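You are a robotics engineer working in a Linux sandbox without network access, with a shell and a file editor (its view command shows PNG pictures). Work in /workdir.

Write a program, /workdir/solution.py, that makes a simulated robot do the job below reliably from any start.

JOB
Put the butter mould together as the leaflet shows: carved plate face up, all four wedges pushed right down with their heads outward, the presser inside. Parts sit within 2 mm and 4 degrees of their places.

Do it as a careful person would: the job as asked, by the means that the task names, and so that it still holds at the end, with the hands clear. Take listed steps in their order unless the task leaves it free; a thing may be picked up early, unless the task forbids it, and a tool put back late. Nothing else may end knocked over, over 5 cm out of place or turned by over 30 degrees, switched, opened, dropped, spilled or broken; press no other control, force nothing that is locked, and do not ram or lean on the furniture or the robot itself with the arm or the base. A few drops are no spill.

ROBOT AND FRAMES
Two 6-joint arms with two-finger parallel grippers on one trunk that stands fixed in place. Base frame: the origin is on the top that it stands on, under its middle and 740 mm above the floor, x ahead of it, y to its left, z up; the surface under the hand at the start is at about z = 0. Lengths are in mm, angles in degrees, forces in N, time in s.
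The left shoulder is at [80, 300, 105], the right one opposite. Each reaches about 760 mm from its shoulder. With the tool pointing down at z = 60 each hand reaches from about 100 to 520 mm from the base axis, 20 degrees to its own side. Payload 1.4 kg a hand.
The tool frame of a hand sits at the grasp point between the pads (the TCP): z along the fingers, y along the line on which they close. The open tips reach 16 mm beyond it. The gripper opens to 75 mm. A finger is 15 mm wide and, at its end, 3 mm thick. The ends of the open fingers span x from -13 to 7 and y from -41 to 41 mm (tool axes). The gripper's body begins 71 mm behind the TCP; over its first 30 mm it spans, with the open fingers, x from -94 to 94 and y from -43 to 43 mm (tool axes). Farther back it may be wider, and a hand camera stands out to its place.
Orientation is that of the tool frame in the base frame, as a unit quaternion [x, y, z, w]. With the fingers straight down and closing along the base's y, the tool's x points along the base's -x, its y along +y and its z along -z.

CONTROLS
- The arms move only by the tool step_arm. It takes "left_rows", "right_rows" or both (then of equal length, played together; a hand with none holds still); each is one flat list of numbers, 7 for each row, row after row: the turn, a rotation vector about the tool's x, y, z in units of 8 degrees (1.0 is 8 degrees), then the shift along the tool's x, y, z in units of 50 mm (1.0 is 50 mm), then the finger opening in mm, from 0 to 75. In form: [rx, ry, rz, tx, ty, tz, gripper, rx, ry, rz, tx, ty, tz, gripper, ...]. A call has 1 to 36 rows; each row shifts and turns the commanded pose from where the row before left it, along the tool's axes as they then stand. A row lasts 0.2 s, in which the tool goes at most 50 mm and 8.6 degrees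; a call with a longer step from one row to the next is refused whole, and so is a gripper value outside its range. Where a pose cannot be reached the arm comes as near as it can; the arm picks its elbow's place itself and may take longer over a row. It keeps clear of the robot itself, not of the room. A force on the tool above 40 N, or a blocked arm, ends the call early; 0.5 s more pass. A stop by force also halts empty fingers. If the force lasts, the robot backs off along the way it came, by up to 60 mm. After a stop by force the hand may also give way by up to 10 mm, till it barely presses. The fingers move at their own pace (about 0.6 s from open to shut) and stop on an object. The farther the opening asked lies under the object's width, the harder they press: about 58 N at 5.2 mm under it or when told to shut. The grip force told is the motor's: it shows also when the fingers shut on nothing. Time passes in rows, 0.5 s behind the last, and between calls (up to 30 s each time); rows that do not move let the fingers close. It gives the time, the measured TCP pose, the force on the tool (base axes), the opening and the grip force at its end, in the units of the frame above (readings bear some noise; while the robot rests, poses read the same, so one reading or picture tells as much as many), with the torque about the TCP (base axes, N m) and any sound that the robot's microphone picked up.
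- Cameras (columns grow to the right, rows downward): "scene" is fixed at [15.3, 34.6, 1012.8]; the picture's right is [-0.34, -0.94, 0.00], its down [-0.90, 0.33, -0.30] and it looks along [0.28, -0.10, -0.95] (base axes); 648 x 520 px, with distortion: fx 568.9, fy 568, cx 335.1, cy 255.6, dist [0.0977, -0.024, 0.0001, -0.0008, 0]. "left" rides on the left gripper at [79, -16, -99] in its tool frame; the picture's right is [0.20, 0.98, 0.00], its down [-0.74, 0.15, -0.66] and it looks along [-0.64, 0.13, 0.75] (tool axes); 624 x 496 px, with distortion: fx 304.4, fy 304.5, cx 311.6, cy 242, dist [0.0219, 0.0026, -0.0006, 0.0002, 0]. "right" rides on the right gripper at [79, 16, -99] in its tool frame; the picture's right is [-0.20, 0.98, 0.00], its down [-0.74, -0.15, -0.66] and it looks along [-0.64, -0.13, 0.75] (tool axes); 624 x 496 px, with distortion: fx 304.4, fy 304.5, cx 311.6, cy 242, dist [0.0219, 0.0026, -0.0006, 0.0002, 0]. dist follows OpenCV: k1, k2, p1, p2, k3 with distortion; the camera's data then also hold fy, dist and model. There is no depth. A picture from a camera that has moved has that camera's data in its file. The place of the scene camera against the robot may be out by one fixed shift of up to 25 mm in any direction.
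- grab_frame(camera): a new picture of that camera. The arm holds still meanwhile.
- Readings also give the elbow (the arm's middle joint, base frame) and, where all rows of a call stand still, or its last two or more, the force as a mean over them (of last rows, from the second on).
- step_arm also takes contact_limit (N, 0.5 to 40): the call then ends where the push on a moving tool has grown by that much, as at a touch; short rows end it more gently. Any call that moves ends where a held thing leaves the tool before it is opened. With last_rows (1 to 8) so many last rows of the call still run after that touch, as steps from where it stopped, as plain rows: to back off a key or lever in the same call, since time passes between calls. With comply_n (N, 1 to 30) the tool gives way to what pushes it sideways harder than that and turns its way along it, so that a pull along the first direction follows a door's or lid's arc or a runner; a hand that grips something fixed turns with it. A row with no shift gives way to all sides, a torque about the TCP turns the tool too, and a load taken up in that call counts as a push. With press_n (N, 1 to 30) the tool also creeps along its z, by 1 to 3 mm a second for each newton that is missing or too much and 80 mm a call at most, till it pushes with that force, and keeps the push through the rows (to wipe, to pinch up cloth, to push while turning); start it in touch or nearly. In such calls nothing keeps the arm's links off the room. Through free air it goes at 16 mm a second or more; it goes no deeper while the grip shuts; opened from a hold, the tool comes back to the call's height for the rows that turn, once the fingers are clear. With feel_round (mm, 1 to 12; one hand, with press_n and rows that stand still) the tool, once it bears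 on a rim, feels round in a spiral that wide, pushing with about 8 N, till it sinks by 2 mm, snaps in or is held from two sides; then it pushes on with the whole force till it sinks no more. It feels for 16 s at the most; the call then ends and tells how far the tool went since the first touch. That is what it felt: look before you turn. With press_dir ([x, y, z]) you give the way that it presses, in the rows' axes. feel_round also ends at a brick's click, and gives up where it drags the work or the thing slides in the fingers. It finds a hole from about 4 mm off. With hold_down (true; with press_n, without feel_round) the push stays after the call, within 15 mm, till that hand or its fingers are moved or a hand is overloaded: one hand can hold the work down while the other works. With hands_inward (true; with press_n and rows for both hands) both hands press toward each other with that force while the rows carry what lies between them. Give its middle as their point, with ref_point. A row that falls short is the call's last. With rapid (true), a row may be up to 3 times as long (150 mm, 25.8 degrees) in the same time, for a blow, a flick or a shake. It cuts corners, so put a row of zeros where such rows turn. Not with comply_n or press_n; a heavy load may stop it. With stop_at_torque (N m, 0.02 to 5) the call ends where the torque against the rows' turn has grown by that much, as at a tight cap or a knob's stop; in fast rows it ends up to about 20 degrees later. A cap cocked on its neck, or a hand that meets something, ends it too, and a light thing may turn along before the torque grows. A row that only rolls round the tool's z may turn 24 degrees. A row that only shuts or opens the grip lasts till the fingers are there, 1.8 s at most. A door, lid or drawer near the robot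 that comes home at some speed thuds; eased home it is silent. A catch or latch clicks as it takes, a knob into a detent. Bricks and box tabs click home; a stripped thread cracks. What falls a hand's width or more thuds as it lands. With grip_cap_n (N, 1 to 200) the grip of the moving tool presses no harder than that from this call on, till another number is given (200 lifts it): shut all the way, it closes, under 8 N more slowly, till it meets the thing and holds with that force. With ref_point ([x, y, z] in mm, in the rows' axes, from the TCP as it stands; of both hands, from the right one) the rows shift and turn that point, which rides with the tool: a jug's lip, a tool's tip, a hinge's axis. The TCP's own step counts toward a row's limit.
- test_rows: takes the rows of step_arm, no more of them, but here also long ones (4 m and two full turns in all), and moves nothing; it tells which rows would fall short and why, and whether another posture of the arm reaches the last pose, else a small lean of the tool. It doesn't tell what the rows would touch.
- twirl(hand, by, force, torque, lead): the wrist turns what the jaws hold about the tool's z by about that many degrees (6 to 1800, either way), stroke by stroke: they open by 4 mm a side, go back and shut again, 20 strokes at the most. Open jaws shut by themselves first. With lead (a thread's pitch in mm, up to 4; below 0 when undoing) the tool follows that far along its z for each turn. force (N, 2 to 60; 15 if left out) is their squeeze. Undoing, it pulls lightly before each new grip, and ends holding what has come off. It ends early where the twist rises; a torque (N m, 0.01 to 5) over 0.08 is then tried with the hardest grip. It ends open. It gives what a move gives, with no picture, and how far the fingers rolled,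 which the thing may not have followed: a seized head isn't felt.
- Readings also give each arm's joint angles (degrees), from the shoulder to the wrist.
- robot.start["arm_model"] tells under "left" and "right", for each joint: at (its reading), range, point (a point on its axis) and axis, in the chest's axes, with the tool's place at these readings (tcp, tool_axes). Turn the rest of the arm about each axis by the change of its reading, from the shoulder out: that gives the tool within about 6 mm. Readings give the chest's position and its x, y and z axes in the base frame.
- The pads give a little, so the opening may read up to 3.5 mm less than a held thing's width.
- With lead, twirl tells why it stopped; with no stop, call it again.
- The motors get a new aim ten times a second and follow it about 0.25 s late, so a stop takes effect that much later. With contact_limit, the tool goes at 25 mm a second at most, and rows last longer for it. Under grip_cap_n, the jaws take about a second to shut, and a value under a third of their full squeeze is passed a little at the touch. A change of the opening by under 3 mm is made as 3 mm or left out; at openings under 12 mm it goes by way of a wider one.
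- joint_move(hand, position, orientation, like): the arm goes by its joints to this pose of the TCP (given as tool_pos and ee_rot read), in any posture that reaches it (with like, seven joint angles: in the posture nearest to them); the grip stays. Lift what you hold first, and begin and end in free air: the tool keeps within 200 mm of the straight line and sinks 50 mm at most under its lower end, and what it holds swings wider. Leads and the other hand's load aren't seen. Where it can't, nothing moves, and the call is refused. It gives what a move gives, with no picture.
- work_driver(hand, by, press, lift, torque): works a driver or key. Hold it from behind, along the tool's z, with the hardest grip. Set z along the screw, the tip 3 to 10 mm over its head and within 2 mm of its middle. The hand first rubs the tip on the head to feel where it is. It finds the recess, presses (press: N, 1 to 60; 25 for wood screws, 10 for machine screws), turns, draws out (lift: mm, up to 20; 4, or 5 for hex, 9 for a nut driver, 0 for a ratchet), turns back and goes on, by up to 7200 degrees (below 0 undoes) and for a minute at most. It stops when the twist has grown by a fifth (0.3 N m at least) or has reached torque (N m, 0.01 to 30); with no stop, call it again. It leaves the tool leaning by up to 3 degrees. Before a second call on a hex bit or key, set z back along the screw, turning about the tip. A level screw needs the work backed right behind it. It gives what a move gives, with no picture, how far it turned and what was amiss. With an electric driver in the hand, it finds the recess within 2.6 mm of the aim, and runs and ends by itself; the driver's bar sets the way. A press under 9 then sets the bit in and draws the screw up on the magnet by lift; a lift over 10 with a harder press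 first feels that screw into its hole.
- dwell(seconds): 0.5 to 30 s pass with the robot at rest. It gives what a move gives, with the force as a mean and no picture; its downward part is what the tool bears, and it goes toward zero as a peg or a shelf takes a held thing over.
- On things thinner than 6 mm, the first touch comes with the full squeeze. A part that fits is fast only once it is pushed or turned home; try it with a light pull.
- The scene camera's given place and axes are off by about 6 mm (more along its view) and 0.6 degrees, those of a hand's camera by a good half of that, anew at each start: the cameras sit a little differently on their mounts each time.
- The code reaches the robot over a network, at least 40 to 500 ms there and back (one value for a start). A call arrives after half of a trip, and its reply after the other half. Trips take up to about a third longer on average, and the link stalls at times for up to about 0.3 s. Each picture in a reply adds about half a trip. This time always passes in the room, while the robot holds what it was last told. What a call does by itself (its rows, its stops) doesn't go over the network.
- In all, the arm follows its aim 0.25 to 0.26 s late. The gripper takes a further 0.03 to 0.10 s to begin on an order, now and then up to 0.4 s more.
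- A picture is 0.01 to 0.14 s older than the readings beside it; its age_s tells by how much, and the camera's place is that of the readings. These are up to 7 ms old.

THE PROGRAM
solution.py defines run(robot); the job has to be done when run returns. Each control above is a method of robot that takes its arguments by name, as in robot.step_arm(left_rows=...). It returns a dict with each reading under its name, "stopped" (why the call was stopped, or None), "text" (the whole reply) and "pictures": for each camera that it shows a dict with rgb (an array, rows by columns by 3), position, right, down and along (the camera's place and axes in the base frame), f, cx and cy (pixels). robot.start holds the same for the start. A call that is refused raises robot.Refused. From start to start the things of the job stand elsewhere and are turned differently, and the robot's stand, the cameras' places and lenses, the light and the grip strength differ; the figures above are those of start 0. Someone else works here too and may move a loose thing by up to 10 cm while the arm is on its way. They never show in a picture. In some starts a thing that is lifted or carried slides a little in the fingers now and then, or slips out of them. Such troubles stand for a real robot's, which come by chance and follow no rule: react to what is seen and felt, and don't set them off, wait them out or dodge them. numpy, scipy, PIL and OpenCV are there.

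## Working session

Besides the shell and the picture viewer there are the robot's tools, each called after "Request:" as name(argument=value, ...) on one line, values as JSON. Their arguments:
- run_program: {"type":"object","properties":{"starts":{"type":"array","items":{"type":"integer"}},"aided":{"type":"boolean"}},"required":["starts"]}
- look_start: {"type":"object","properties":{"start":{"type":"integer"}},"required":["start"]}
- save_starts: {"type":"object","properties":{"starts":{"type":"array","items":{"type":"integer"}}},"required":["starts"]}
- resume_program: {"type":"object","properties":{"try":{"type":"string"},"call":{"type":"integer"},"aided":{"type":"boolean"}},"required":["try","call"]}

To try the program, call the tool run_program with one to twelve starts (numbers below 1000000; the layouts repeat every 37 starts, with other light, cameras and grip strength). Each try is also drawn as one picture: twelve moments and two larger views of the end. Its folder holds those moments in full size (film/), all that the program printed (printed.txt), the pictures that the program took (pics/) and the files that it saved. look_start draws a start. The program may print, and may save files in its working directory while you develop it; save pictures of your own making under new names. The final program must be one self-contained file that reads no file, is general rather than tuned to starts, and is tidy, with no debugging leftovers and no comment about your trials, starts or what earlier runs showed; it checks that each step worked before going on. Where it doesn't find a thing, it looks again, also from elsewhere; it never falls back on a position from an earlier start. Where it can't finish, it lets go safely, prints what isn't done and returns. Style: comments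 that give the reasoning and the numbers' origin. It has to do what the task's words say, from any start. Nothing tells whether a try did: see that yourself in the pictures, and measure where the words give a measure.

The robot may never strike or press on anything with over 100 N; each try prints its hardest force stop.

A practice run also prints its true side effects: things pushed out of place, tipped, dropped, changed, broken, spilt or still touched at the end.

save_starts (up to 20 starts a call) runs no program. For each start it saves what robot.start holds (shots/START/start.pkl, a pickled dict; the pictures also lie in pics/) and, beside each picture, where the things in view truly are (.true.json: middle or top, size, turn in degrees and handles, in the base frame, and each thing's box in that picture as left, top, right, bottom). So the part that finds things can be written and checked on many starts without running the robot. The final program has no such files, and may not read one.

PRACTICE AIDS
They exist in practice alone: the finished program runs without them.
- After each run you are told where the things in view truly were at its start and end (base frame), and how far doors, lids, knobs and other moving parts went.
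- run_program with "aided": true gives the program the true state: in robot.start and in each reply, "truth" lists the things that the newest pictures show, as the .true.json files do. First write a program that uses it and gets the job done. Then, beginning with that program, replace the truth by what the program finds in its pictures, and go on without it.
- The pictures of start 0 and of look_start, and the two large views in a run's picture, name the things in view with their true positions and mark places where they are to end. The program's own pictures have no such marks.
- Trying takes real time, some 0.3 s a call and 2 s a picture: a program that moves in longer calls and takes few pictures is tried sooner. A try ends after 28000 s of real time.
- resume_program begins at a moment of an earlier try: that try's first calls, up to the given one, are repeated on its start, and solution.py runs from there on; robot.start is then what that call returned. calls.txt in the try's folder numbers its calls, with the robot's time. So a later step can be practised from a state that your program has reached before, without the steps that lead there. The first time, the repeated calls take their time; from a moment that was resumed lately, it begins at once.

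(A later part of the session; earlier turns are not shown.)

```bash
cd /workdir && cat dev/src/40_world.py dev/src/50_hand.py
```

```text
# ---------------------------------------------------------------------------
# What is known: the arms' errors and the things' places, in one Kalman filter
# ---------------------------------------------------------------------------


class Setback(Exception):
    """A step did not work; it may be tried again."""


class Unknown:
    """Six numbers that pictures correct. This one is a pose, corrected in its own frame."""

    def moved(self, value, delta):
        return value @ pose_of(delta)


class Offsets(Unknown):
    def moved(self, value, delta):
        return value + delta


class Thing(Unknown):
    """A thing with its pose in its parent's frame: the table (None), another thing or a hand."""

    def __init__(self, kind, values):
        self.kind, self.solid, self.values = kind, SHAPES[kind], values
        self.parent, self.seat, self.grip = None, None, None
        self.last_place = None   # where to look first when it has gone
        self.taken_from = None   # where it stood when it was first taken
        self.home = None         # the holder in which it last stood, and its pose there

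    @property
    def root(self):
        return self.parent.root if isinstance(self.parent, Thing) else self

    @property
    def known(self):
        return self.root in self.values

    @property
    def held(self):
        return isinstance(self.parent, Hand)

    @property
    def fallen(self):
        return self.pose()[2, 2] < 0.95   # leaning by more than the 18 degrees that a slot allows

    def moved(self, value, delta):
        # A held thing shifts and turns about the pads, and a loose one on the table.
        if self.held:
            return pose_of(delta) @ value
        if self.parent is None:
            return shift(*value[:3, 3]) @ pose_of(delta) @ shift(*-value[:3, 3]) @ value
        return value @ pose_of(delta)

    def pose(self, values=None):
        values = values or self.values
        if self not in values:
            raise Setback(f"the {self.kind} is not where it was")
        return values[self] if self.parent is None else self.parent.pose(values) @ values[self]

    def forget(self):
        self.last_place = self.pose()[:2, 3]
        self.parent = self.seat = None
        del self.values[self]


class Belief:
    """The values of all unknowns, and their joint covariance."""

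    def __init__(self):
        self.values, self.slots, self.covariance = {}, {}, np.zeros((0, 0))

    def enrol(self, key):
        self.slots[key] = len(self.covariance) + np.arange(6)
        self.covariance = np.pad(self.covariance, (0, 6))
        return key

    def declare(self, key, value, spread):
        """Starts afresh with this value, give or take spread."""
        self.values[key] = value
        self.fade(key, 0.0, spread)

    def fade(self, key, keep, spread):
        """Keeps that share of the unknown's error and adds new doubt to it."""
        slot = self.slots[key]
        self.covariance[slot] *= keep
        self.covariance[:, slot] *= keep
        self.covariance[slot, slot] += np.square(spread)

    def loosen(self, key, spread):
        self.fade(key, 1.0, spread)

    def whiten(self, keys):
        """A matrix that turns independent unit errors in these keys into errors of all unknowns."""
        slots = np.concatenate([self.slots[key] for key in keys])
        variances, axes = np.linalg.eigh(self.covariance[np.ix_(slots, slots)])
        counts = variances > 1e-4
        return self.covariance[:, slots] @ (axes[:, counts] / np.sqrt(variances[counts]))

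    def tried(self, keys, delta):
        return {**self.values, **{key: key.moved(self.values[key], delta[self.slots[key]]) for key in keys}}

    def absorb(self, gain, x, information):
        self.values.update(self.tried(list(self.values), gain @ x))
        self.covariance -= gain @ (np.eye(len(x)) - np.linalg.inv(information)) @ gain.T

    def state(self):
        return dict(self.values), self.covariance.copy()

    def restore(self, state):
        self.values.clear()
        self.values.update(state[0])
        self.covariance = state[1].copy()

# ---------------------------------------------------------------------------
# One arm. Poses outside this class are true poses; the robot's readings
# differ from them by joint offsets, which the pictures reveal.
# ---------------------------------------------------------------------------

# The readings are "mostly 2 to 6 degrees" off, most of it in the wrist.
OFFSET_SPREAD = np.array([1.0, 1.5, 2.0, 2.5, 2.5, 4.0])
# What the offsets leave unexplained: backlash and bending (mm, degrees).
SLACK_SPREAD = np.array([2.0, 2.0, 2.0, 0.7, 0.7, 0.7])
# A hand camera sits off its given place by a good half of 6 mm and 0.6 degrees.
MOUNT_SPREAD = np.array([2.0, 2.0, 4.0, 0.35, 0.35, 0.35])
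# mm in a row of 0.2 s; the robot allows 50 mm and 8.6 degrees.
FAST, SLOW, CREEP = 42.0, 10.0, 2.5
MOST_TURN = 7.5
OVER = 34.0   # so far short of a grip, the fingertips are still clear of the part
# Degrees for each joint, a little more than its friction holds back; the signs
# make the joints' effects on the tool nearly cancel.
SHAKE = np.array([0.7, 1.1, -1.1, 1.0, -1.0, -0.8])
DYING_AWAY = (-0.88, 0.72, -0.58, 0.47, -0.38, 0.28, -0.16, 0.0)


def way_off(tool):
    """The direction nearest to straight up in which open fingers slide off what is between them."""
    return unit(np.array([0, 0, 1.001]) - tool[2, 1] * tool[:3, 1])


class Hand:
    def __init__(self, robot, side, belief):
        self.robot, self.side, self.belief, self.values = robot, side, belief, belief.values
        self.note(robot.start)
        self.aim, self.opening = self.q.copy(), 75.0
        self.load, self.load_gap = None, 0.0
        self.droop = np.zeros(6)   # how far the aim must lie beyond the joints, through weight
        self.q_seen = self.q.copy()
        self.lens = View(robot.start["pictures"][side])
        self.given_mount = inv(forward(side, self.q)) @ self.lens.given
        self.offsets, self.slack, self.mount = map(belief.enrol, (Offsets(), Unknown(), Unknown()))
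        belief.declare(self.offsets, np.zeros(6), OFFSET_SPREAD)
        belief.declare(self.slack, np.eye(4), SLACK_SPREAD)
        belief.declare(self.mount, self.given_mount, MOUNT_SPREAD)
        # The offsets are such that the fingertips are only "some millimetres" off.
        gain = belief.whiten([self.offsets])
        slopes = np.array([forward(side, self.q + 0.01 * column)[:3, 3] - forward(side, self.q)[:3, 3]
                           for column in gain[belief.slots[self.offsets]].T]).T / 0.01
        belief.absorb(gain, np.zeros(6), np.eye(6) + slopes.T @ slopes / 6.0 ** 2)

    def note(self, reply):
        read = shift(*reply[self.side + "_tool_pos"])
        read[:3, :3] = Rotation.from_quat(reply[self.side + "_ee_rot"]).as_matrix()
        self.q, self.gap = inverse(self.side, read)[0], reply[self.side + "_finger_gap"]

    def pose(self, values=None, q=None):
        values = values or self.values
        return forward(self.side, (self.q if q is None else q) + values[self.offsets]) @ values[self.slack]

    def camera(self, values=None):
        return self.pose(values) @ (values or self.values)[self.mount]

    def gripper(self, values=None):
        """The poses of the solids in GRIPPER."""
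        return self.pose(values) @ [shift(y=-self.gap / 2), shift(y=self.gap / 2), np.eye(4)]

    def joints(self, tools):
        return inverse(self.side, tools @ inv(self.values[self.slack]), self.values[self.offsets])

    def points(self, opening):
        """Points on the fingers, the body, the wrist motor and the camera, in the tool's frame."""
        return np.vstack([HAND_POINTS * (1, SIGN[self.side], 1),
                          *((FINGER_POINTS + (0, opening / 2, 0)) * (1, sign, 1) for sign in BOTH)])

    def picture(self):
        """A new picture; its place also tells how far the joints have crept since the last reading."""
        view = View(self.robot.grab_frame(camera=self.side)["pictures"][self.side])
        self.q = inverse(self.side, view.given @ inv(self.given_mount))[0]
        keep = 0.95 * np.exp(-np.abs(self.q - self.q_seen).max() / 50)
        self.values[self.slack] = pose_of(keep * vector_of(self.values[self.slack]))
        self.belief.fade(self.slack, keep, SLACK_SPREAD * np.sqrt(1 - keep ** 2))
        self.q_seen = self.q.copy()
        return view

    def play(self, aims):
        """Gives the joints these aims, one for each row."""
        for first in range(0, len(aims), 36):
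            rows, before = [], self.aim
            for aim in aims[first:first + 36]:
                step = vector_of(inv(forward(self.side, self.aim)) @ forward(self.side, aim))
                rows += [*step[3:] / 8, *step[:3] / 50, self.opening]
                self.aim = aim
            try:
                reply = self.robot.step_arm(**{self.side + "_rows": [float(x) for x in rows]})
            except self.robot.Refused as reason:
                self.aim = before
                raise Setback(str(reason)) from reason
            self.note(reply)
            short = [key for key in reply if "out of reach" in key]
            if reply["stopped"] or short:
                self.aim = self.q.copy()
            if self.load and self.gap < 0.6 * self.load_gap:
                part, self.load = self.load, None
                part.forget()
                # The stop comes about two rows after the slip.
                row = max(np.abs(np.array(aims) - self.q).max(1).argmin() - 2, 0)
                part.last_place += (self.pose(q=aims[row]) - self.pose())[:2, 3]
                raise Setback(f"the {part.kind} has slipped out of the fingers")
            if reply["stopped"] or short:
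                raise Setback(reply["stopped"] or short[0])

    def follow(self, path, speed=FAST, shaking=False, settle=False):
        """Moves the joints along a closely sampled path, easing in and out.

        Friction leaves the tool up to 3 mm off its aim. A light shaking on the
        way, or one that dies away at the end (settle), brings that to 0.4 mm.
        """
        path = np.vstack([self.aim, np.array(path) + self.droop])
        tools = [forward(self.side, q) for q in path]
        steps = np.array([vector_of(inv(a) @ b) for a, b in zip(tools, tools[1:])])
        lengths = np.maximum(np.linalg.norm(steps[:, :3], axis=1) / speed,
                             np.linalg.norm(steps[:, 3:], axis=1) / min(MOST_TURN, speed / 2))
        along = np.r_[0, np.cumsum(lengths + 1e-6)]
        for count in itertools.count(1):
            pace = np.minimum(np.minimum(np.arange(count) + 1, count - np.arange(count)) * SLOW / speed, 1)
            if pace.sum() >= along[-1]:
                break
        marks = np.cumsum(pace) / pace.sum() * along[-1]
        aims = np.array([np.interp(marks, along, column) for column in path.T]).T
        if shaking:
            aims[:-1] += 0.45 * np.outer((-1) ** np.arange(count - 1), SHAKE)
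        if settle:
            aims = np.vstack([aims, aims[-1] + np.outer(DYING_AWAY, SHAKE)])
        self.play(np.clip(aims, LOWEST + 0.3, HIGHEST - 0.3))
        if settle:
            self.droop += 0.7 * (np.clip(self.aim - self.q, -4.5, 4.5) - self.droop)

    def line(self, *goals):
        """The joints' path for straight moves of the tool through these poses."""
        path, here = [], self.pose(q=self.aim - self.droop)
        for goal in goals:
            step = vector_of(inv(here) @ goal)
            count = int(max(norm(step[:3]) / 8, norm(step[3:]) / 3)) + 1
            path += [here @ pose_of(step * k / count) for k in range(1, count + 1)]
            here = goal
        q, room = self.joints(np.array(path))
        if room.min() < -1:
            raise Setback("out of reach")
        return q

    def move(self, *goals, speed=SLOW, **how):
        self.follow(self.line(*goals), speed, **how)

    def grip(self, opening):
        self.opening = opening
        self.play([self.aim])

    def relax(self):
        """Takes the aim back to where the tool stands, so that it no longer pushes."""
        self.follow([self.q], SLOW)

    def lifted(self, tool, height):
        """The joints for the tool raised by so much, leaning outward as little as the arm's reach allows."""
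        q, room = self.joints(tool)
        about = shift(*tool[:3, 3]) @ rz(q[0])
        first = min(height, OVER)
        leaning = shift(*first * way_off(tool)) @ shift(z=height - first) @ about @ LEANS @ inv(about) @ tool
        joints, rooms = self.joints(leaning)
        good = np.flatnonzero(rooms > min(3.0, room - 0.5))
        return joints[good[0]] if len(good) else None

    def sink(self, tool, height, settle=False):
        """Comes down from above till the hand is that high over a pose."""
        above = norm((self.pose() - tool)[:3, 3])
        path = [self.lifted(tool, h) for h in np.linspace(above, height, int(abs(above - height) / 8) + 2)]
        if path[-1] is None:
            raise Setback("out of reach")
        self.follow([q for q in path if q is not None], 2 * SLOW, settle=settle)


LEANS = np.array([ry(-angle) for angle in np.arange(0, 75, 0.5)])
```

```bash
cd /workdir && cat dev/src/60_bench.py
```

```text
# ---------------------------------------------------------------------------
# The bench: two hands, the things, looking at them and getting past them
# ---------------------------------------------------------------------------

STOCK = {"board": 1, "plate": 1, "side": 2, "end": 2, "wedge": 4, "presser": 1, "block": 1, "rack": 1}
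PARKED = np.array([40.0, -30.0, 95.0, 85.0, 0.0, 0.0])  # folded over its foot and swung aside (left arm)
# The walls stand beyond the work, and as a rule the leaflet too, so no hand swings about farther out than this.
AHEAD, ASIDE = 490.0, 640.0
# Shares of a thing's edges that are found where they are expected. A right
# pose gives about 0.85, and a wrong one seldom more than 0.4.
SURE, GOOD, FAIR, SEEN = 0.9, 0.72, 0.65, 0.58
# More doubt to try where a thing may have been nudged, sit askew on its seat, or have slid between the pads.
NUDGED = [np.array([8, 8, 0, 0, 0, 3])]
ASKEW = [np.array([4, 4, 6, 5, 5, 4])]
SLID = [np.array([3, 0.3, 3, 0.5, 4, 0.5]), np.array([10, 0.5, 10, 1, 15, 1])]
# The fingers fill a picture's lower middle, so what is looked at goes above or beside them (degrees, cost).
AIMS = [(21, 0, 0), (14, 25, 6), (14, -25, 6), (28, 0, 12)]
# First what the parked arms hide from the scene camera, then the middle of the work space, then all round it.
SURVEY = [(280, 400), (280, -400), (330, 0), (420, 250), (420, -250), (280, 600), (260, -560), (540, 0), (160, 0),
          (500, 450), (480, -450), (720, 0)]
# A part that falls may bounce farther than one hunt reaches.
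BOUNCES = [(0, 0), (0, 120), (0, -120), (-100, 0), (100, 0)]


def flat(mm, degrees):
    """The doubt about a thing that lies on something level."""
    return np.array([mm, mm, 0, 0, 0, degrees])


def parked(hand):
    return PARKED * [SIGN[hand.side], 1, 1, 1, 1, 1]


def trespasses(hand, points):
    """Whether points of a hand come where the other arm parks."""
    return bool(np.any((points[:, 0] < 275) & (SIGN[hand.side] * points[:, 1] < -250)))


class ThingFit(Fit):
    """The fit of some things, or else of the fingers, to a picture of a hand's camera."""

    def __init__(self, view, hand, fitted=(), around=()):
        self.belief, self.things = hand.belief, [*fitted, *(thing for thing in around if thing not in fitted)]
        hands = list(dict.fromkeys([hand, *(thing.parent for thing in self.things if thing.held)]))
        keys = [hand.mount, *dict.fromkeys([*fitted, *(thing.root for thing in fitted)])]
        keys += [key for h in hands for key in (h.offsets, h.slack) if fitted]
        self.gain = self.belief.whiten(keys)
        items = [Item(thing.solid, thing in fitted) for thing in self.things]
        items += [Item(solid, not fitted and solid is not BODY, False, 1.2) for _ in hands for solid in GRIPPER]

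        def poses_of(x):
            values = self.belief.tried(keys, self.gain @ x)
            poses = [thing.pose(values) for thing in self.things] + [T for h in hands for T in h.gripper(values)]
            return [inv(hand.camera(values)) @ poses]

        super().__init__([view], items, poses_of, self.gain.shape[1])

    def tally(self, things=None):
        """How many edge points of these things, or of all, were found, and how many are in sight."""
        chosen = slice(None) if things is None else [self.things.index(thing) for thing in things]
        return self.found[chosen].sum(), self.count[chosen].sum()

    def share(self, things=None):
        found, count = self.tally(things)
        return found / max(count, 1)

    def merit(self):
        found, count = self.tally()
        return found - (count - found)

    def accept(self):
        self.belief.absorb(self.gain, self.x, self.information)


class Bench:
    def __init__(self, robot):
        self.robot, self.belief = robot, Belief()
        self.values = self.belief.values
        self.hands = [Hand(robot, side, self.belief) for side in SIGN]
        self.things = [self.belief.enrol(Thing(kind, self.values)) for kind, n in STOCK.items() for _ in range(n)]
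        self.board, self.block, self.rack = (self.all(kind)[0] for kind in ("board", "block", "rack"))
        self.leaflet = find_leaflet(View(robot.start["pictures"]["scene"]))
        # With the leaflet side on, the robot stands at the top's narrow end, between its edge and the wall's shelves.
        self.aside = 380.0 if self.leaflet is not None and abs(self.leaflet[1, 1]) > 0.7 else ASIDE
        self.in_vain = []   # the camera poses from which a close look showed nothing
        self.missed = []    # where the hand's body was when its fingers missed a part
        self.random = np.random.default_rng(0)
        for part, pose in zip(self.all("side") + self.all("end"), PLACES_IN_RACK):
            self.put(part, self.rack, pose, np.array([2, 0.7, 0.2, 1, 0.1, 0.5]))
        for part, pose in zip(self.all("wedge"), PLACES_IN_BLOCK):
            self.put(part, self.block, pose, np.array([1, 0.5, 0.5, 1, 1.5, 1.5]))
        for hand in self.hands:
            # The open fingers' outlines show how the camera sits on the hand.
            fit = ThingFit(hand.lens, hand).search().polish()
            if fit.share() > SEEN:
                fit.accept()

    def all(self, kind):
        return [thing for thing in self.things if thing.kind == kind]

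    def group(self, head):
        """A thing with all that stands in or on it."""
        return [thing for thing in self.things if head in (thing, thing.parent)]

    def put(self, thing, parent, pose, spread):
        thing.parent = parent
        if isinstance(parent, Thing):
            thing.home = parent, pose
        self.belief.declare(thing, pose, spread)

    # -- looking ------------------------------------------------------------

    def in_view(self, view, hand):
        eye = inv(hand.camera())
        found = []
        for thing in self.things:
            if thing.known:
                points = apply(eye @ thing.pose(), thing.solid.points[::5])
                if np.any((points[:, 2] > 30) & view.shows(view.project(points), -30)):
                    found.append(thing)
        return found

    def look(self, hand, doubtful=(), view=None, patient=False):
        """Takes a picture and corrects what is known.

        Returns for each thing whether it is where it was expected, as far as the
        picture tells. A loose thing that plainly is not, is forgotten, unless the look is patient.
        """
        view = view or hand.picture()
        things, groups, verdicts = self.in_view(view, hand), {}, {}
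        for thing in things:
            groups.setdefault(thing if thing in doubtful else thing.root, []).append(thing)
        for head in groups:
            if head.root is head:
                self.belief.loosen(head, np.full(6, 0.15) if head.held else flat(0.2, 0.05))

        def note(fit, head):
            for thing in groups[head]:
                found, count = fit.tally([thing])
                if count >= 25 and not 0.3 < found / count < 0.5:
                    verdicts[thing] = bool(found / count >= 0.5)
            found, count = fit.tally(groups[head])
            verdicts.pop(head, None)
            if count >= (25 if fit.share(groups[head]) > SEEN else 50):
                verdicts[head] = bool(fit.share(groups[head]) > SEEN)

        # What stands where it was shows where the camera is; the rest is then sought one by one.
        steady = [head for head in groups if not head.held and head not in doubtful]
        while steady:
            fit = ThingFit(view, hand, [thing for head in steady for thing in groups[head]], things).search().polish()
            poor = [head for head in steady if fit.share(groups[head]) < GOOD and fit.tally(groups[head])[1] >= 10]
            if not poor:
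                if fit.tally()[0] >= 25:
                    fit.accept()
                    for head in steady:
                        note(fit, head)
                break
            steady = [head for head in steady if head not in poor]
        for head in sorted(groups, key=lambda thing: thing.root is not thing or thing.held):
            if head not in steady:
                note(self.follow_up(view, hand, head, groups[head], things), head)
        for head in groups:
            if head.parent is None and verdicts.get(head) is False and not patient:
                head.forget()
        return verdicts

    def follow_up(self, view, hand, head, group, things):
        """Fits a group where it is expected, then with more doubt; that must fit clearly better to count."""
        before, best = self.belief.state(), None
        for doubt in [np.zeros(6), *(SLID if head.held else ASKEW if head.parent else NUDGED)]:
            self.belief.restore(before)
            self.belief.loosen(head, doubt)
            fit = ThingFit(view, hand, group, things).search()
            fit = (fit.search(6) if doubt.any() else fit).polish()
            if best is None or fit.merit() > best.merit() + max(20, 0.15 * best.tally()[1]):
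                best, state = fit, self.belief.state()
            if best.share() > SURE or best.tally()[1] < 25:
                break
        self.belief.restore(before)
        if best.share() > SEEN and best.tally()[1] >= 25:
            self.belief.restore(state)
            best.accept()
        return best

    def sight(self, hand, q, thing):
        """How many edge points of a thing and its parts a hand would see from these joint angles."""
        now, hand.q = hand.q, q
        fit = ThingFit(hand.lens, hand, self.group(thing), self.group(hand.load))
        edges, hand.q = Edges(hand.lens, fit.items, fit.poses[0], 3), now
        return len(edges.points)

    # -- searching ----------------------------------------------------------

    def missing(self):
        return [thing for thing in self.things if thing.root is thing and not thing.known]

    def view_point(self, point, distance, slant=0, used=()):
        """Brings a camera to look at a point from about that far and that slant, unlike the cameras in used.

        Returns its hand, if one can.
        """
        ways = np.array(list(itertools.product(range(0, 360, 30), range(0, 65, 10), range(0, 360, 20),
                                               (0.85, 1.0, 1.3, 1.7, 2.2))))
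        eyes = np.tile(np.eye(4), (len(ways), 1, 1))
        eyes[:, :3, :3] = Rotation.from_euler("ZYZ", ways[:, :3], degrees=True).as_matrix()
        eyes[:, :3, 3] = (*point, 30) + eyes[:, :3, 2] * distance * ways[:, 3:]
        alike = sum(np.exp(15 * (eyes[:, :3, 2] @ unit(camera[:3, 3] - (*point, 30)) - 1)) for camera in used)
        options = []
        for hand, (up, aside, penalty) in itertools.product([hand for hand in self.hands if not hand.load], AIMS):
            tools = eyes @ DOWN @ inv(self.values[hand.mount] @ rx(up) @ ry(aside))
            joints, rooms = hand.joints(tools)
            costs = (np.abs(ways[:, 1] - slant) + 60 * np.abs(ways[:, 3] - 1) + np.abs(joints[:, 4:]).sum(1) / 15
                     + norm(point - foot_of(hand.side)[:2]) / 15 + 100 * alike + penalty)
            options += [(costs[k], hand, tools[k], joints[k]) for k in np.flatnonzero(rooms > 4)]
        points, safe = {hand: self.moving_points(hand) for hand in self.hands}, self.safe_height()
        for _, hand, tool, q in sorted(options, key=lambda option: option[0]):
            there = apply(tool, points[hand])
            if there[:, 2].min() > safe and self.in_free_air(hand, there):
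                self.park(self.other(hand))
                hand.opening = 0.0
                self.cross(hand, q, settle=True)
                return hand
        return None

    def likely_places(self, view, hand, low=(120, -700), high=(820, 780)):
        """(score, thing, pose) for the missing things in a picture of a hand or of the scene, the best first."""
        if hand:
            self.look(hand, view=view)
            known = ThingFit(view, hand, around=self.in_view(view, hand))
            wood = WoodMap(view, hand.camera(), known.items, known.poses[0], low, high)
        else:
            # The scene camera may be out by 25 mm, so the known things get a wide berth.
            known = [thing for thing in self.things if thing.known]
            wood = WoodMap(view, view.given, [Item(thing.solid, grow=15.0) for thing in known],
                           [inv(view.given) @ thing.pose() for thing in known], low, high)
        places = []
        for root in self.missing():
            group = self.group(root)
            for rest in RESTS[root.kind]:
                poses = [thing.pose({**self.values, root: rest}) for thing in group]
                places += [(score, root, pose @ rest)
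                           for score, pose in wood.places([thing.solid for thing in group], poses, 4)]
        return sorted(places, key=lambda place: -place[0])

    def identify(self, point, size, slant):
        """Looks closely at a point and takes the missing thing that fits best there, if any does."""
        hand = self.view_point(point, 210 + 1.4 * size, slant, self.in_vain[-4:])
        if not hand:
            return
        view = hand.picture()
        places = self.likely_places(view, hand, point - 70, point + 70)
        before, best, state = self.belief.state(), None, None
        for score, root, pose in places:
            if score > max(1.35, places[0][0] - 0.3) and root.kind not in TOPPLING:
                # Till the arm's errors are known, the place may be some centimetres off.
                self.belief.declare(root, pose, flat(40, 8))
                things = self.in_view(view, hand)
                fit = ThingFit(view, hand, [thing for thing in things if thing.root is root], things)
                fit.search(12).search(6).search(3).polish()
                # Plate and presser have the same outline, but only the plate is carved.
                right_kind = root.kind not in ("plate", "presser") or \
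                    looks_carved(view, fit.poses[0][0]) == (root.kind == "plate")
                # From some sides the edges of the thin plate run together.
                enough = FAIR if root.kind == "plate" else GOOD
                if right_kind and fit.share() > enough and (best is None or fit.merit() > best.merit()):
                    best, state = fit, self.belief.state()
                self.belief.restore(before)
        if best:
            self.belief.restore(state)
            best.accept()
        else:
            self.in_vain.append(hand.camera())

    def hunt(self, point):
        """Looks at a point from four sides, and finds the parts that have fallen or been knocked askew there."""
        shots = []
        for _ in range(4):
            if hand := self.view_point(point, 300, 25, [shot.camera for shot in shots]):
                view = hand.picture()
                self.look(hand, view=view, patient=True)
                shots.append(Shot(view, hand.camera(), hand.gripper()))
        if len(shots) > 1:
            self.sort_out(shots, point)

    def sort_out(self, shots, point):
        """Tries the lost parts where they last stood and where the shots' edges suggest, and takes the best fits."""
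        def around(*but):
            return [thing for thing in self.obstacles(but) if norm(thing.pose()[:2, 3] - point) < 300]

        def has_room(part, pose):
            # The block's shape lacks its slots.
            ignore = [self.block] if part.kind == "wedge" and pose[2, 2] > 0.97 else []
            core = apply(pose, part.solid.core)
            return self.clearance(core, ignore, 0.0) > -2 and core[:, 2].min() > -4

        for part in around():
            pinned = part.kind in HOLDERS or part.kind == "plate" and part.parent is self.board and part.seat
            if not pinned and norm(part.pose()[:2, 3] - point) < 130:
                fit = StereoFit(shots, part.solid, part.pose(), around(part))
                if fit.count[0] > 100 and (fit.share < SEEN or not part.solid.covers(part.pose(), fit.pose, 4)):
                    part.forget()
        while lost := [part for part in self.missing() if part.kind not in HOLDERS and part.last_place is not None]:
            fits = []
            for part in {part.kind: part for part in lost}.values():
                poses = [like.home[0].pose() @ like.home[1] for like in lost
                         if like.kind == part.kind and like.home and like.home[0].known]
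                for pose in EdgeSpace(shots, around(), point, part.kind == "wedge").poses(part.solid)[:400]:
                    if len(poses) < 12 and not any(part.solid.covers(other, pose, 5) for other in poses) \
                            and has_room(part, pose):
                        poses.append(pose)
                fits += [(StereoFit(shots, part.solid, pose, around()), part) for pose in poses]
            fits = [(fit, part) for fit, part in fits
                    if fit.share > FAIR and fit.count[0] > 100 and has_room(part, fit.pose)]
            if not fits:
                return
            fit, part = max(fits, key=lambda pair: pair[0].merit)
            self.lay(part, self.right_way_up(part, fit.pose, shots))

    @staticmethod
    def right_way_up(part, pose, shots):
        """A side or the plate has the same outline upside down."""
        if part.kind not in ("side", "plate"):
            return pose
        # A side that has toppled has its foot nearer to where it stood.
        flip = shift(*part.solid.middle) @ rx(180) @ shift(*-part.solid.middle)
        up, down = sorted((pose, pose @ flip), key=lambda T: norm(T[:2, 3] - part.last_place) - 200 * T[2, 2])
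        blank = part.kind == "plate" and not any(looks_carved(shot.view, inv(shot.camera) @ up) for shot in shots)
        return down if blank else up

    def lay(self, part, pose):
        """Takes a part to be at about this pose: in or on a holder, flat on the table, or leaning."""
        middle, lowest = apply(pose, part.solid.middle), apply(pose, part.solid.corners)[:, 2].min()
        for holder in self.obstacles():
            over = apply(inv(holder.pose()), middle)
            if holder.kind in HOLDERS and holder.solid.depth(np.array([*over[:2], 2])) < 0:
                return self.put(part, holder, inv(holder.pose()) @ pose, np.full(6, 1.5))
        for rest, half in itertools.product(RESTS[part.kind], (0,) if part.kind == "wedge" else (0, 180)):
            spot = pose @ rz(half) @ inv(rest)
            if lowest < 5 and spot[2, 2] > 0.995:
                level = rz(yaw_of(spot)) @ rest
                level[:2, 3] += (middle - apply(level, part.solid.middle))[:2]
                return self.put(part, None, level, flat(2, 2))
        return self.put(part, None, shift(z=-lowest * (lowest < 5)) @ pose, np.full(6, 1.5))

    def search(self, wanted):
        """Finds the things whose places are not known; it is a setback if a wanted one stays lost.

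        A part that was lost is hunted for round where it was last. Then the scene camera, and the hands from
        here and there, give leads. A thing in full view scores about 1.8; a second round, from lower down,
        takes up weaker leads for the wanted things.
        """
        def points():
            yield None
            yield from [thing.last_place for thing in self.missing() if thing.last_place is not None]
            # No two rounds look from the same places.
            yield from SURVEY + self.random.uniform(-30, 30, 2)

        for sought, slant, enough, kinds in ((self.things, 0, 1.6, TOPPLING),
                                             (wanted, 30, 1.42, (*TOPPLING, "plate", "presser"))):
            for thing, step in itertools.product(sought, BOUNCES):
                if not thing.known and thing.root.kind in kinds and thing.last_place is not None:
                    self.hunt(thing.last_place + step)
            for point in points():
                if all(thing.known for thing in sought):
                    return
                tried = []
                for score, root, pose in self.leads(point, slant):
                    lead = apply(pose, root.solid.middle)[:2]
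                    if score > enough and not root.known and all(norm(lead - other) > 80 for other in tried) \
                            and self.clearance(np.array([[*lead, 5]])) > 5:
                        tried.append(lead)
                        if root.kind in TOPPLING:
                            self.hunt(lead)
                        else:
                            self.identify(lead, root.solid.radius, slant + 25)
        for thing in wanted:
            if not thing.known:
                raise Setback(f"the {thing.root.kind} is nowhere to be seen")

    def leads(self, point, slant):
        """Likely places round a point, or all over the table as the scene camera shows it."""
        if point is None:
            for hand in self.hands:
                self.park(hand)
            return self.likely_places(View(self.robot.grab_frame(camera="scene")["pictures"]["scene"]), None)
        hand = self.view_point(point, 400, slant)
        return self.likely_places(hand.picture(), hand) if hand else []

    # -- keeping clear ------------------------------------------------------

    def other(self, hand):
        return self.hands[hand is self.hands[0]]

    def obstacles(self, ignore=()):
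        return [thing for thing in self.things if thing.known and not thing.root.held and thing not in ignore]

    def clearance(self, points, ignore=(), far=40.0):
        """The least distance of points from the things that are not held, up to far."""
        least = far
        for solid, pose in [(STAND, np.eye(4)), *((thing.solid, thing.pose()) for thing in self.obstacles(ignore))]:
            local = apply(inv(pose), points)
            near = local[np.all((local > solid.corners.min(0) - least) & (local < solid.corners.max(0) + least), -1)]
            if len(near):
                least = min(least, solid.depth(near).min())
        return least

    def off_leaflet(self, points):
        """The scene camera tells the leaflet's place only to about 30 mm."""
        return self.leaflet is None or LEAFLET.depth(apply(inv(self.leaflet), points)).min() > 45

    def in_free_air(self, hand, points):
        return points[:, 0].max() < AHEAD and np.abs(points[:, 1]).max() < self.aside \
            and not trespasses(hand, points) and STAND.depth(points).min() > 15 and self.off_leaflet(points)

    def safe_height(self):
        """20 mm over the tallest thing; a seated wedge, at 95 mm, is taller than any loose part."""
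        return 20 + max([95, *(apply(thing.pose(), thing.solid.corners)[:, 2].max() for thing in self.obstacles())])

    def moving_points(self, hand):
        """Points on a hand and on what it carries, in the tool's frame."""
        carried = self.group(hand.load) if hand.load else []
        return np.vstack([hand.points(hand.gap if hand.load else max(hand.gap, hand.opening))]
                         + [apply(inv(hand.pose()) @ thing.pose(), thing.solid.points[::3]) for thing in carried])

    def way_up(self, hand, tool):
        """The joints' path straight up from a pose, till the hand and its load are over everything."""
        path, points, safe = [], self.moving_points(hand), self.safe_height()
        for height in np.arange(0, 400, 8.0):
            q = hand.lifted(tool, height)
            if q is None:
                break
            path.append(q)
            if apply(hand.pose(q=q), points)[:, 2].min() > safe:
                break
        if not path:
            raise Setback("out of reach")
        return path

    def cross(self, hand, goal, settle=False):
        """Lifts the hand and takes it to these joint angles, folding the arm as far as a safe swing needs."""
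        up, points, safe = self.way_up(hand, hand.pose()), self.moving_points(hand), self.safe_height()
        start = up[-1]
        short = np.abs(goal - start).max() < 12
        for fold in np.arange(0, 1.01, 0.1):
            a, b = (q + fold * (PARKED - q) * [0, 1, 1, 1, 0, 0] for q in (start, goal))
            swept = np.vstack([apply(hand.pose(q=q), points) for q in np.linspace(a, b, 12)])
            if short or (swept[:, 2].min() > safe - 5 and self.in_free_air(hand, swept)):
                break
        legs = [np.linspace(p, q, int(np.abs(q - p).max() / 3) + 2) for p, q in ((start, a), (a, b), (b, goal))]
        hand.follow(np.vstack([up, *legs]), settle=settle)

    def park(self, hand):
        if np.abs(hand.q - parked(hand)).max() > 5:
            self.cross(hand, parked(hand))

    def go_above(self, hand, tool):
        """Takes the hand to a safe height over a pose, with the other one out of its way."""
        self.park(self.other(hand))
        self.cross(hand, self.way_up(hand, tool)[-1], settle=True)
```

```bash
cd /workdir && cat dev/src/70_plan.py
```

```text
# ---------------------------------------------------------------------------
# Planning: which hand takes which part, how, and to which seat
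# ---------------------------------------------------------------------------


class Grip:
    """The tool's pose in a part's frame. Leaning about the closing line is what extends an arm's reach.

    A part that stands on its edge may be tipped by the closing fingers; reach is where they close.
    """

    def __init__(self, pose, width, opening, cost=0.0, tipped=0):
        self.pose, self.width, self.opening, self.cost = pose, width, opening, cost
        self.reach = type(self)(rx(tipped) @ pose, width, opening + 10) if tipped else self


class Pinch(Grip):
    """A makeshift grip on a part that has fallen or stands far off; the other hand then takes it over."""


def from_above(point, yaws, width, opening, toward_camera=0.0, penalty=0.0, tips=(0,)):
    return [Grip(shift(*point) @ rz(yaw) @ shift(-toward_camera) @ ry(lean) @ DOWN, width, opening,
                 (lean / 20) ** 2 + penalty + abs(tipped) / 2, tipped)
            for yaw in yaws for lean in range(-65, 41, 5) for tipped in tips]


GRIPS = {
    # Off its middle, the plate can be taken from right in front of an arm's foot.
    "plate": [grip for x in (0, -40, 40) for grip in from_above((x, 0, TIP + 1.5), (0, 180), 56, 75, 0, abs(x) / 8)],
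    # Held 15 mm off its middle, a side shows its near tenon to the camera.
    "side": from_above((0, 0, 60), (0, 180), 15, 32, 15, tips=(0, -6, 6)),
    "end": from_above((0, 0, 66), (0, 180), 14, 30, 5, tips=(0, -6, 6)),
    "wedge": from_above((10, 0, 70), (0, 180), 7, 25) + from_above((9.8, 0, 70), (90, 270), 20, 33, penalty=1),
    "presser": from_above((0, 0, 74), range(0, 360, 15), 28, 55),
    # A leaning hand clears the wedges only near the block's end.
    "block": from_above((0, 0, 24), (0, 180), 44, 66) + from_above((0, 0, 24), (0, 180), 44, 66, 45, 1),
}


def pinches(points, closing, width, opening, penalty=0.0, tips=(0,), angles=range(5, 360, 10)):
    """Grips from all round that close on these points along the y axis of the turn closing; deep ones are firmer."""
    return [Pinch(shift(*point) @ closing @ rz(half) @ ry(angle) @ shift(z=depth - TIP), width, opening,
                  penalty + 6 / (2 + depth), tipped)
            for point, half, angle, depth, tipped in itertools.product(points, (0, 180), angles, (0, 2, 5, 10), tips)]


# The penalties grow with the leverage that the part's weight has on the pads.
LENGTHWISE, THROUGH, UPRIGHT = rz(90), np.eye(4), rx(90)
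PICKS = {
    "plate": pinches([(s * 45, 0, 5.5) for s in BOTH], THROUGH, 56, 75)
    + pinches([(s * 63, 0, 5.5) for s in BOTH], UPRIGHT, 11, 28),
    "side": pinches([(s * 40, 0, 35) for s in BOTH], UPRIGHT, 70, 75, 3)
    + pinches([(s * 81, 0, 35.2) for s in BOTH], UPRIGHT, 24, 40, 5)
    + pinches([(x, 0, z) for x in (-60, 0, 60) for z in (7, 63)], THROUGH, 15, 27, 2),
    # The mortises take the fingertips.
    "end": pinches([(0, 0, 30)], LENGTHWISE, 56.8, 67)
    + pinches([(s * 52.3, 0, 30) for s in BOTH], LENGTHWISE, 15.4, 26, 3)
    + pinches([(x, 0, z) for x in (-53, 0, 53) for z in (7, 69 - x * x / 250)], THROUGH, 14, 26, 2)
    # Tipped toward its arm, and leaning till the camera is 3 mm over the top, a hand reaches 20 mm farther.
    + pinches([(s * 53, 0, 59) for s in BOTH], THROUGH, 14, 38, 4, (-12, 12), (-113, 113)),
    # The shaft tapers by 6.8 degrees.
    "wedge": pinches([(5.2, 0, 26)], ry(3.4) @ LENGTHWISE, 10.4, 24) + pinches([(5.2, 0, 26)], THROUGH, 7, 22)
    + pinches([(9.8, 0, 56)], LENGTHWISE, 19.6, 33) + pinches([(9.8, 0, 56)], THROUGH, 7, 22),
    "presser": pinches([(s * 45, 0, 7) for s in BOTH], THROUGH, 56, 75)
    + pinches([(s * 62, 0, 7) for s in BOTH], UPRIGHT, 14, 30),
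    "block": [],
}


def fingertips_on(point):
    """Poses in which the shut fingers' lowest edge touches a point."""
    edge = FINGER_POINTS * (1, 0, 1)
    pushes = from_above(point, (0, 90, 180, 270), 0, 0)
    for push in pushes:
        points = apply(push.pose, edge)
        push.pose = shift(*point - points[points[:, 2] < points[:, 2].min() + 0.5].mean(0)) @ push.pose
    return pushes


PUSHES = fingertips_on((8, 0, 74))
# How far a part must rise, without turning, to come free of where it stands.
LIFT = {"plate": 15, "side": 18, "end": 18, "wedge": 30, "presser": 15, "block": 15}


class Seat:
    """A place for a part, on a holder or on the table (None).

    poses: one, or two where the part fits either way round. From there, hover is
    the shift at which it is free of all else, and gate the shift just short of the
    first touch. rim is the height of the last edge that it must get past, and last
    the height at which it is let go.
    """

    def __init__(self, kind, holder, poses, hover, gate, rim=0.0, last=0.0):
        self.kind, self.holder, self.poses, self.rim, self.last = kind, holder, poses, rim, last
        self.hover, self.gate = np.array(hover, float), np.array(gate, float)

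    def frame(self):
        return self.holder.pose() if self.holder else np.eye(4)

    def way_in(self, pose):
        return [self.frame() @ shift(*step) @ pose for step in (self.hover, self.gate, (0, 0, self.last))]


def mould_seats(board):
    """The leaflet's steps in order, each with its seats."""
    def either_way(x, y, z, yaw=0):
        return [shift(x, y, z) @ rz(yaw + half) for half in (0, 180)]

    # The wedge's head comes to rest on the tenon, and its back against the end. It is
    # let go 15 mm early, because leaning fingers would meet the end's top.
    wedge_z = GROOVE_FLOOR + TENON_TOP - 37.8
    return [
        [Seat("plate", board, either_way(0, 0, BOARD_TOP), (0, 0, 18), (0, 0, 12), 5)],
        [Seat("side", board, either_way(0, y * SIDE_Y, GROOVE_FLOOR), (0, 4 * y, 22), (0, y, 9), 5) for y in BOTH],
        [Seat("end", board, either_way(x * 77, 0, BOARD_TOP, 90), (x * 50, 0, 10), (x * 45, 0, 2)) for x in BOTH],
        [Seat("wedge", board, [shift(x * 85, y * SIDE_Y, wedge_z) @ rz(90 - 90 * x)], (x * 6, 0, 46), (x, 0, 42),
              37.8, 15) for x in BOTH for y in BOTH],
        [Seat("presser", board, either_way(0, 0, PLATE_TOP), (0, 0, 73), (0, 0, 69), 54)]]


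def table_seat(thing, pose):
    return Seat(thing.kind, None, [pose], (0, 0, 25), (0, 0, 8))


class Plan:
    """A hand's grip on a part, and the seat and pose to take it to; without a seat it is only picked up."""

    def __init__(self, cost, hand, part, grip, seat=None, pose=None):
        self.cost, self.hand, self.part, self.grip, self.seat, self.pose = cost, hand, part, grip, seat, pose

    def tool(self, step):
        """Where the tool must be for the held part to be at its seat, moved by step in the holder's axes."""
        return self.seat.frame() @ step @ self.pose @ inv(self.part.values[self.part])

    def miss(self):
        """The part's shift and turn from its seat, in the holder's axes."""
        pose = inv(self.seat.frame()) @ self.part.pose()
        return np.r_[pose[:3, 3] - self.pose[:3, 3], vector_of(pose @ inv(self.pose))[3:]]

    def begun(self):
        """Whether the part is somewhere between its seat's gate and the seat."""
        miss, gate = self.miss(), self.seat.gate
        along = np.clip(miss[:3] @ gate / (gate @ gate), 0, 0.92)
        return norm(miss[:3] - along * gate) < 5 and norm(miss[3:]) < 10

    def done(self):
        """Whether the part is in its seat, as far as pictures tell; they show heights less well."""
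        miss, seat = self.miss(), self.seat
        return norm(miss[:2]) < 2 + seat.last / 5 and miss[2] < 2 + seat.rim / 10 + seat.last and norm(miss[3:]) < 4


def grips_for(part):
    if part.held:
        return [Grip(inv(part.values[part]), part.grip.width, min(part.grip.width + 14, 75))]
    return GRIPS[part.kind]


def strain(bench, part, poses, grips=None):
    """A cost for each hand and grip with the part at all these poses: high near a joint's limit."""
    grips = grips or grips_for(part)
    tools = np.array(poses)[..., None, :, :] @ np.array([grip.pose for grip in grips])
    rooms = np.stack([hand.joints(tools)[1] for hand in bench.hands], -2).min(0)
    least = 0.5 if part.held or isinstance(grips[0], Pinch) else 3
    return np.where(rooms > least, 12 / np.maximum(rooms, least), np.inf)


def access(bench, part, poses, ignore=(), grips=None):
    """The strain, but infinite where the open hand would touch something on the last of its way."""
    costs, grips = strain(bench, part, poses, grips), grips or grips_for(part)
    slack = 2 if part.held else 0   # a part that is held already must go where it can
    # For a pinch, a narrow gap or one finger nearly under the other will do as a last resort.
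    awkward = 30 if isinstance(grips[0], Pinch) else np.inf
    for h, g in zip(*np.nonzero(np.isfinite(costs))):
        tools, points = np.array(poses) @ grips[g].pose, bench.hands[h].points(grips[g].opening)
        points = np.vstack([apply(tool, points) for tool in tools]
                           + [apply(tools[-1], points) + height * way_off(tools[-1]) for height in (8, 18, 30)])
        tilt = abs(tools[-1][2, 1])
        if tilt > 0.96 or points[:, 2].min() < 0.5 - slack or trespasses(bench.hands[h], points) \
                or (gap := bench.clearance(points, ignore, 3.0) + slack) < 1:
            costs[h, g] = np.inf
        elif tilt > 0.85 or gap < 2:
            costs[h, g] += awkward
    return costs


def taking(bench, part, grips=None):
    if part.root.held:
        return np.array([[0.0 if hand is part.parent else np.inf] for hand in bench.hands])
    here, grips = part.pose(), grips or GRIPS[part.kind]
    reaches = [grip.reach for grip in grips]
    lifted = strain(bench, part, [shift(z=LIFT[part.kind]) @ here], reaches)
    # A grip that has missed is not soon tried again in the same way.
    bodies = np.array([apply(here @ grip.pose, BODY.middle) for grip in grips])
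    misses = sum(np.linalg.norm(bodies - body, axis=1) < 50 for body in bench.missed)
    return np.maximum(access(bench, part, [here], (), reaches), lifted) + [grip.cost for grip in grips] + 8 * misses


def placing(bench, part, seat, grips=None):
    return np.array([access(bench, part, seat.way_in(pose), bench.group(part), grips) for pose in seat.poses])


def cheapest(bench, part, seat, costs):
    p, h, g = np.unravel_index(costs.argmin(), costs.shape)
    return Plan(costs[p, h, g], bench.hands[h], part, grips_for(part)[g], seat, seat.poses[p])


def free_spots(bench, thing, rest):
    """Poses on the table, between the arms and short of the leaflet, with room for the thing."""
    points = np.vstack([apply(rest @ inv(thing.pose()) @ member.pose(), member.solid.points[::4])
                        for member in bench.group(thing)])
    # A part that has fallen needs room for a hand all round it.
    fallen = [other.pose()[:2, 3] for other in bench.obstacles([thing]) if other.fallen]
    spots = [shift(x, y) @ rz(yaw) for x in range(190, 400, 40) for y in range(-400, 401, 40)
             if all(norm(place - (x, y)) > 200 for place in fallen) for yaw in range(0, 360, 15)]

    def fits(there):
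        return there[:, 0].max() < AHEAD - 40 and np.abs(there[:, 1]).max() < bench.aside - 60 \
            and bench.off_leaflet(there) and bench.clearance(there, bench.group(thing), 30) > 25

    return np.array([spot @ rest for spot in spots if fits(apply(spot, points))]).reshape(-1, 4, 4)


def detour(bench, mover, part, seats, rest=np.eye(4)):
    """A move to a spot on the table from which the part can reach the seats, or None.

    The mover is the part itself, or the block in which it stands.
    """
    spots, take = free_spots(bench, mover, rest), taking(bench, mover)
    costs = (strain(bench, mover, [spots, shift(z=25) @ spots]) + take).min((1, 2), initial=np.inf)
    spots, costs = spots[np.isfinite(costs)], costs[np.isfinite(costs)]
    costs += np.linalg.norm(spots[:, :2, 3] - mover.pose()[:2, 3], axis=1) / 200
    if seats and len(spots):
        # What comes next is judged as if the hand had let go.
        before, parent = bench.belief.state(), mover.parent
        there = spots @ inv(mover.pose()) @ part.pose()
        bench.put(mover, None, shift(z=-500), 0)
        again = strain(bench, part, [there, shift(z=LIFT[part.kind]) @ there])
        again += [grip.cost for grip in GRIPS[part.kind]]
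        onward = np.array([(again + placing(bench, part, seat).min(0)).min((1, 2)) for seat in seats])
        mover.parent = parent
        bench.belief.restore(before)
        # Serving one seat matters most; failing that, a spot where the next grip is easy helps.
        costs += np.minimum(onward.min(0), 50 + again.min((1, 2))) + np.minimum(onward, 25).sum(0) * (mover is not part)
    for spot in spots[np.argsort(costs)[:40]]:
        seat = table_seat(mover, spot)
        plan = cheapest(bench, mover, seat, take + placing(bench, mover, seat))
        if np.isfinite(plan.cost):
            return plan
    return None


def putting_down(bench, part, seats=()):
    """A move that puts a held part on the table: as it would rest there, or else as it hangs under the hand."""
    hanging = shift(z=-apply(DOWN, bench.moving_points(part.parent))[:, 2].min()) @ DOWN @ bench.values[part]
    for rest in [rest @ rz(half) for half in (0, 180) for rest in RESTS[part.kind]] + [hanging]:
        if plan := detour(bench, part, part, seats, rest):
            return plan
    raise Setback(f"the {part.kind} can't be put down")


def direct_plan(bench, parts, seats):
    """The easiest move to a seat. Like parts go to whichever seats leave the easiest moves for all of them."""
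    takes = [taking(bench, part) for part in parts]
    places = [placing(bench, parts[0], seat) for seat in seats]
    plans = [[cheapest(bench, part, seat, take + place) for seat, place in zip(seats, places)]
             for part, take in zip(parts, takes)]
    choices = [[row[k] for row, k in zip(plans, order)]
               for order in itertools.permutations(range(len(seats)), len(parts))]
    plan = min(min(choices, key=lambda choice: sum(min(plan.cost, 50) for plan in choice)), key=lambda plan: plan.cost)
    return plan if np.isfinite(plan.cost) else None


# ---------------------------------------------------------------------------
# Planning for a part that has to change hands
# ---------------------------------------------------------------------------

STAND_OFF = 60.0   # how far back along its fingers a hand waits


class Handover:
    """The part's pose in the air between the arms, and the grip with which the other hand takes it there."""

    def __init__(self, cost, hand, part, grip, pose):
        self.cost, self.hand, self.part, self.grip, self.pose = cost, hand, part, grip, pose


def meeting_poses(part, safe):
    """Poses turned every way, midway between the arms and over the safe height."""
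    random = np.random.default_rng(0)
    poses = np.tile(np.eye(4), (40000, 1, 1))
    poses[:, :3, :3] = Rotation.from_quat(random.standard_normal((len(poses), 4))).as_matrix()
    poses[:, :3, 3] = random.uniform((240, -70, 160), (400, 70, 340), (len(poses), 3))
    poses = poses @ shift(*-part.solid.middle)
    return poses[(poses[:, 2, :3] @ part.solid.corners.T).min(1) + poses[:, 2, 3] > safe]


def way_to_meeting(hand, tool):
    """The joints' path from the folded arm, turned straight ahead, to where a hand waits short of a pose."""
    return np.linspace(PARKED * [0, 1, 1, 1, 1, 1], hand.joints(tool @ shift(z=-STAND_OFF))[0], 40)


def apart(points, others):
    return cKDTree(points).query(others, distance_upper_bound=50)[0].min()


def handover(bench, giver, part, held, wishes):
    """The best way to pass a part, held with that grip, to the other hand; wishes are (cost, grip) for that hand."""
    taker, safe = bench.other(giver), bench.safe_height()
    # Margins shrink once the part is held, so that what was planned stays possible with the grip as it came out.
    margin = 0.5 if part.held else 1.0

    def rooms(hand, tools):
        """How far the joints stay from their limits, where the wrist is on its own side and over the work."""
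        wrists = tools[:, :3, 3] - 200 * tools[:, :3, 2]
        return np.minimum(hand.joints(tools)[1], hand.joints(tools @ shift(z=-STAND_OFF))[1]) \
            * (SIGN[hand.side] * wrists[:, 1] > 60 + 10 * margin) * (wrists[:, 2] > safe + 50)

    def swept(hand, grip):
        return np.vstack([apply(grip.pose @ shift(z=-back), hand.points(grip.opening)) for back in (0, 15, 35, 60)])

    def arrives(hand, grip, pose, others):
        path = way_to_meeting(hand, pose @ grip.pose)[::3]
        points = np.vstack([apply(hand.pose(q=q), hand.points(grip.opening)) for q in path])
        return points[:, 2].min() > safe and bench.in_free_air(hand, points) \
            and apart(apply(pose, others), points) > 25 * margin

    poses, options = meeting_poses(part, safe), []
    room = rooms(giver, poses @ held.pose)
    poses, room = poses[room > 8 * margin], room[room > 8 * margin]
    for cost, grip in sorted(wishes, key=lambda wish: wish[0]):
        if options and cost > min(option.cost for option in options):
            break
        if apart(swept(giver, held), swept(taker, grip)) < 10 * margin:
            continue
        both = np.minimum(room, rooms(taker, poses @ grip.pose))
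        for k in np.argsort(-both)[:int(8 / margin ** 2)]:
            if both[k] > 8 * margin and all(
                    arrives(hand, one, poses[k], np.vstack([part.solid.points, swept(bench.other(hand), other)]))
                    for hand, one, other in ((giver, held, grip), (taker, grip, held))):
                options.append(Handover(cost + 40 / both[k], taker, part, grip, poses[k]))
                break
    return min(options, key=lambda option: option.cost, default=None)


def wishes_for(bench, part, seats):
    """For each hand, (cost, grip) for the grips in which it would be of use to get a part."""
    grips = [grip for grip in GRIPS[part.kind] if grip.reach is grip]
    costs = np.min([placing(bench, part, seat, grips).min(0) for seat in seats], 0)
    if part.kind == "wedge":
        # A wedge can't be stood on the table; it may have to change hands twice.
        spare = [(40, grip) for grip in PICKS["wedge"] if grip.cost < 1 and grip.width < 15 and grip.pose[2, 3] < 35]
    else:
        spare, costs = [], np.minimum(costs, 25)
    return {hand: [(cost + grip.cost, grip) for cost, grip in zip(row, grips) if np.isfinite(cost)] + spare
            for hand, row in zip(bench.hands, costs)}


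def picking(bench, part, seats):
    """The best way to pick a part up, if possible such that the other hand can take it over; or None."""
    if not PICKS[part.kind]:
        return None
    grips, wishes = PICKS[part.kind], wishes_for(bench, part, seats)
    costs, plans = taking(bench, part, grips), []
    for h, g in zip(*np.unravel_index(np.argsort(costs, None)[:60], costs.shape)):
        hand = bench.hands[h]
        if not np.isfinite(costs[h, g]) or len(plans) > 7:
            break
        if not any(plan.hand is hand and norm(plan.grip.pose - grips[g].pose) < 8 for plan in plans):
            onward = handover(bench, hand, part, grips[g], wishes[bench.other(hand)])
            plans.append(Plan(costs[h, g] + (onward.cost if onward else 100), hand, part, grips[g]))
    return min(plans, key=lambda plan: plan.cost, default=None)


def plan_for(bench, parts, seats):
    """A move for one of these like parts: to a seat, to a better spot, into a hand or into the other; or None."""
    part, plan = parts[0], None
    if not (part.held and isinstance(part.grip, Pinch)):
        mover = bench.block if part.parent is bench.block and not part.fallen else part
        plan = direct_plan(bench, parts, seats) or (mover.kind != "wedge" and detour(bench, mover, part, seats))
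    if not plan and part.held:
        wishes = wishes_for(bench, part, seats)[bench.other(part.parent)]
        return handover(bench, part.parent, part, grips_for(part)[0], wishes) or putting_down(bench, part, seats)
    return plan or picking(bench, part, seats)


def clearing(bench, part):
    """A move that takes the nearest neighbour out of the way of the hand that wants a part, or None."""
    points = apply(part.pose(), part.solid.points)
    gaps = {thing: apart(points, apply(thing.pose(), thing.solid.points)) for thing in bench.obstacles([part])
            if thing.kind not in ("board", "rack", "wedge") and thing.parent is not bench.board}
    moves = (detour(bench, thing, thing, []) for thing in sorted(gaps, key=gaps.get) if gaps[thing] < 50)
    return next(filter(None, moves), None)


def next_plan(bench, parts, seats):
    """The next move of a step: a held part first, then one that is part way in, then one that has fallen."""
    held = [part for part in parts if part.held]
    for part, seat in itertools.product([] if held else parts, seats):
        for pose in seat.poses:
            if seat.holder and Plan(0, None, part, None, seat, pose).begun():
                costs = taking(bench, part) + access(bench, part, [seat.frame() @ pose], [part])
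                h, g = np.unravel_index(costs.argmin(), costs.shape)
                if np.isfinite(costs[h, g]):
                    return Plan(costs[h, g], bench.hands[h], part, GRIPS[part.kind][g], seat, pose)
    groups = [[part] for part in parts if part.fallen] + [[part for part in parts if not part.fallen]]
    moves = itertools.chain((plan_for(bench, group, seats) for group in ([held] if held else groups) if group),
                            (clearing(bench, part) for part in parts if not held))
    if plan := next(filter(None, moves), None):
        return plan
    raise Setback(f"no hand can move the {parts[0].kind}")
```

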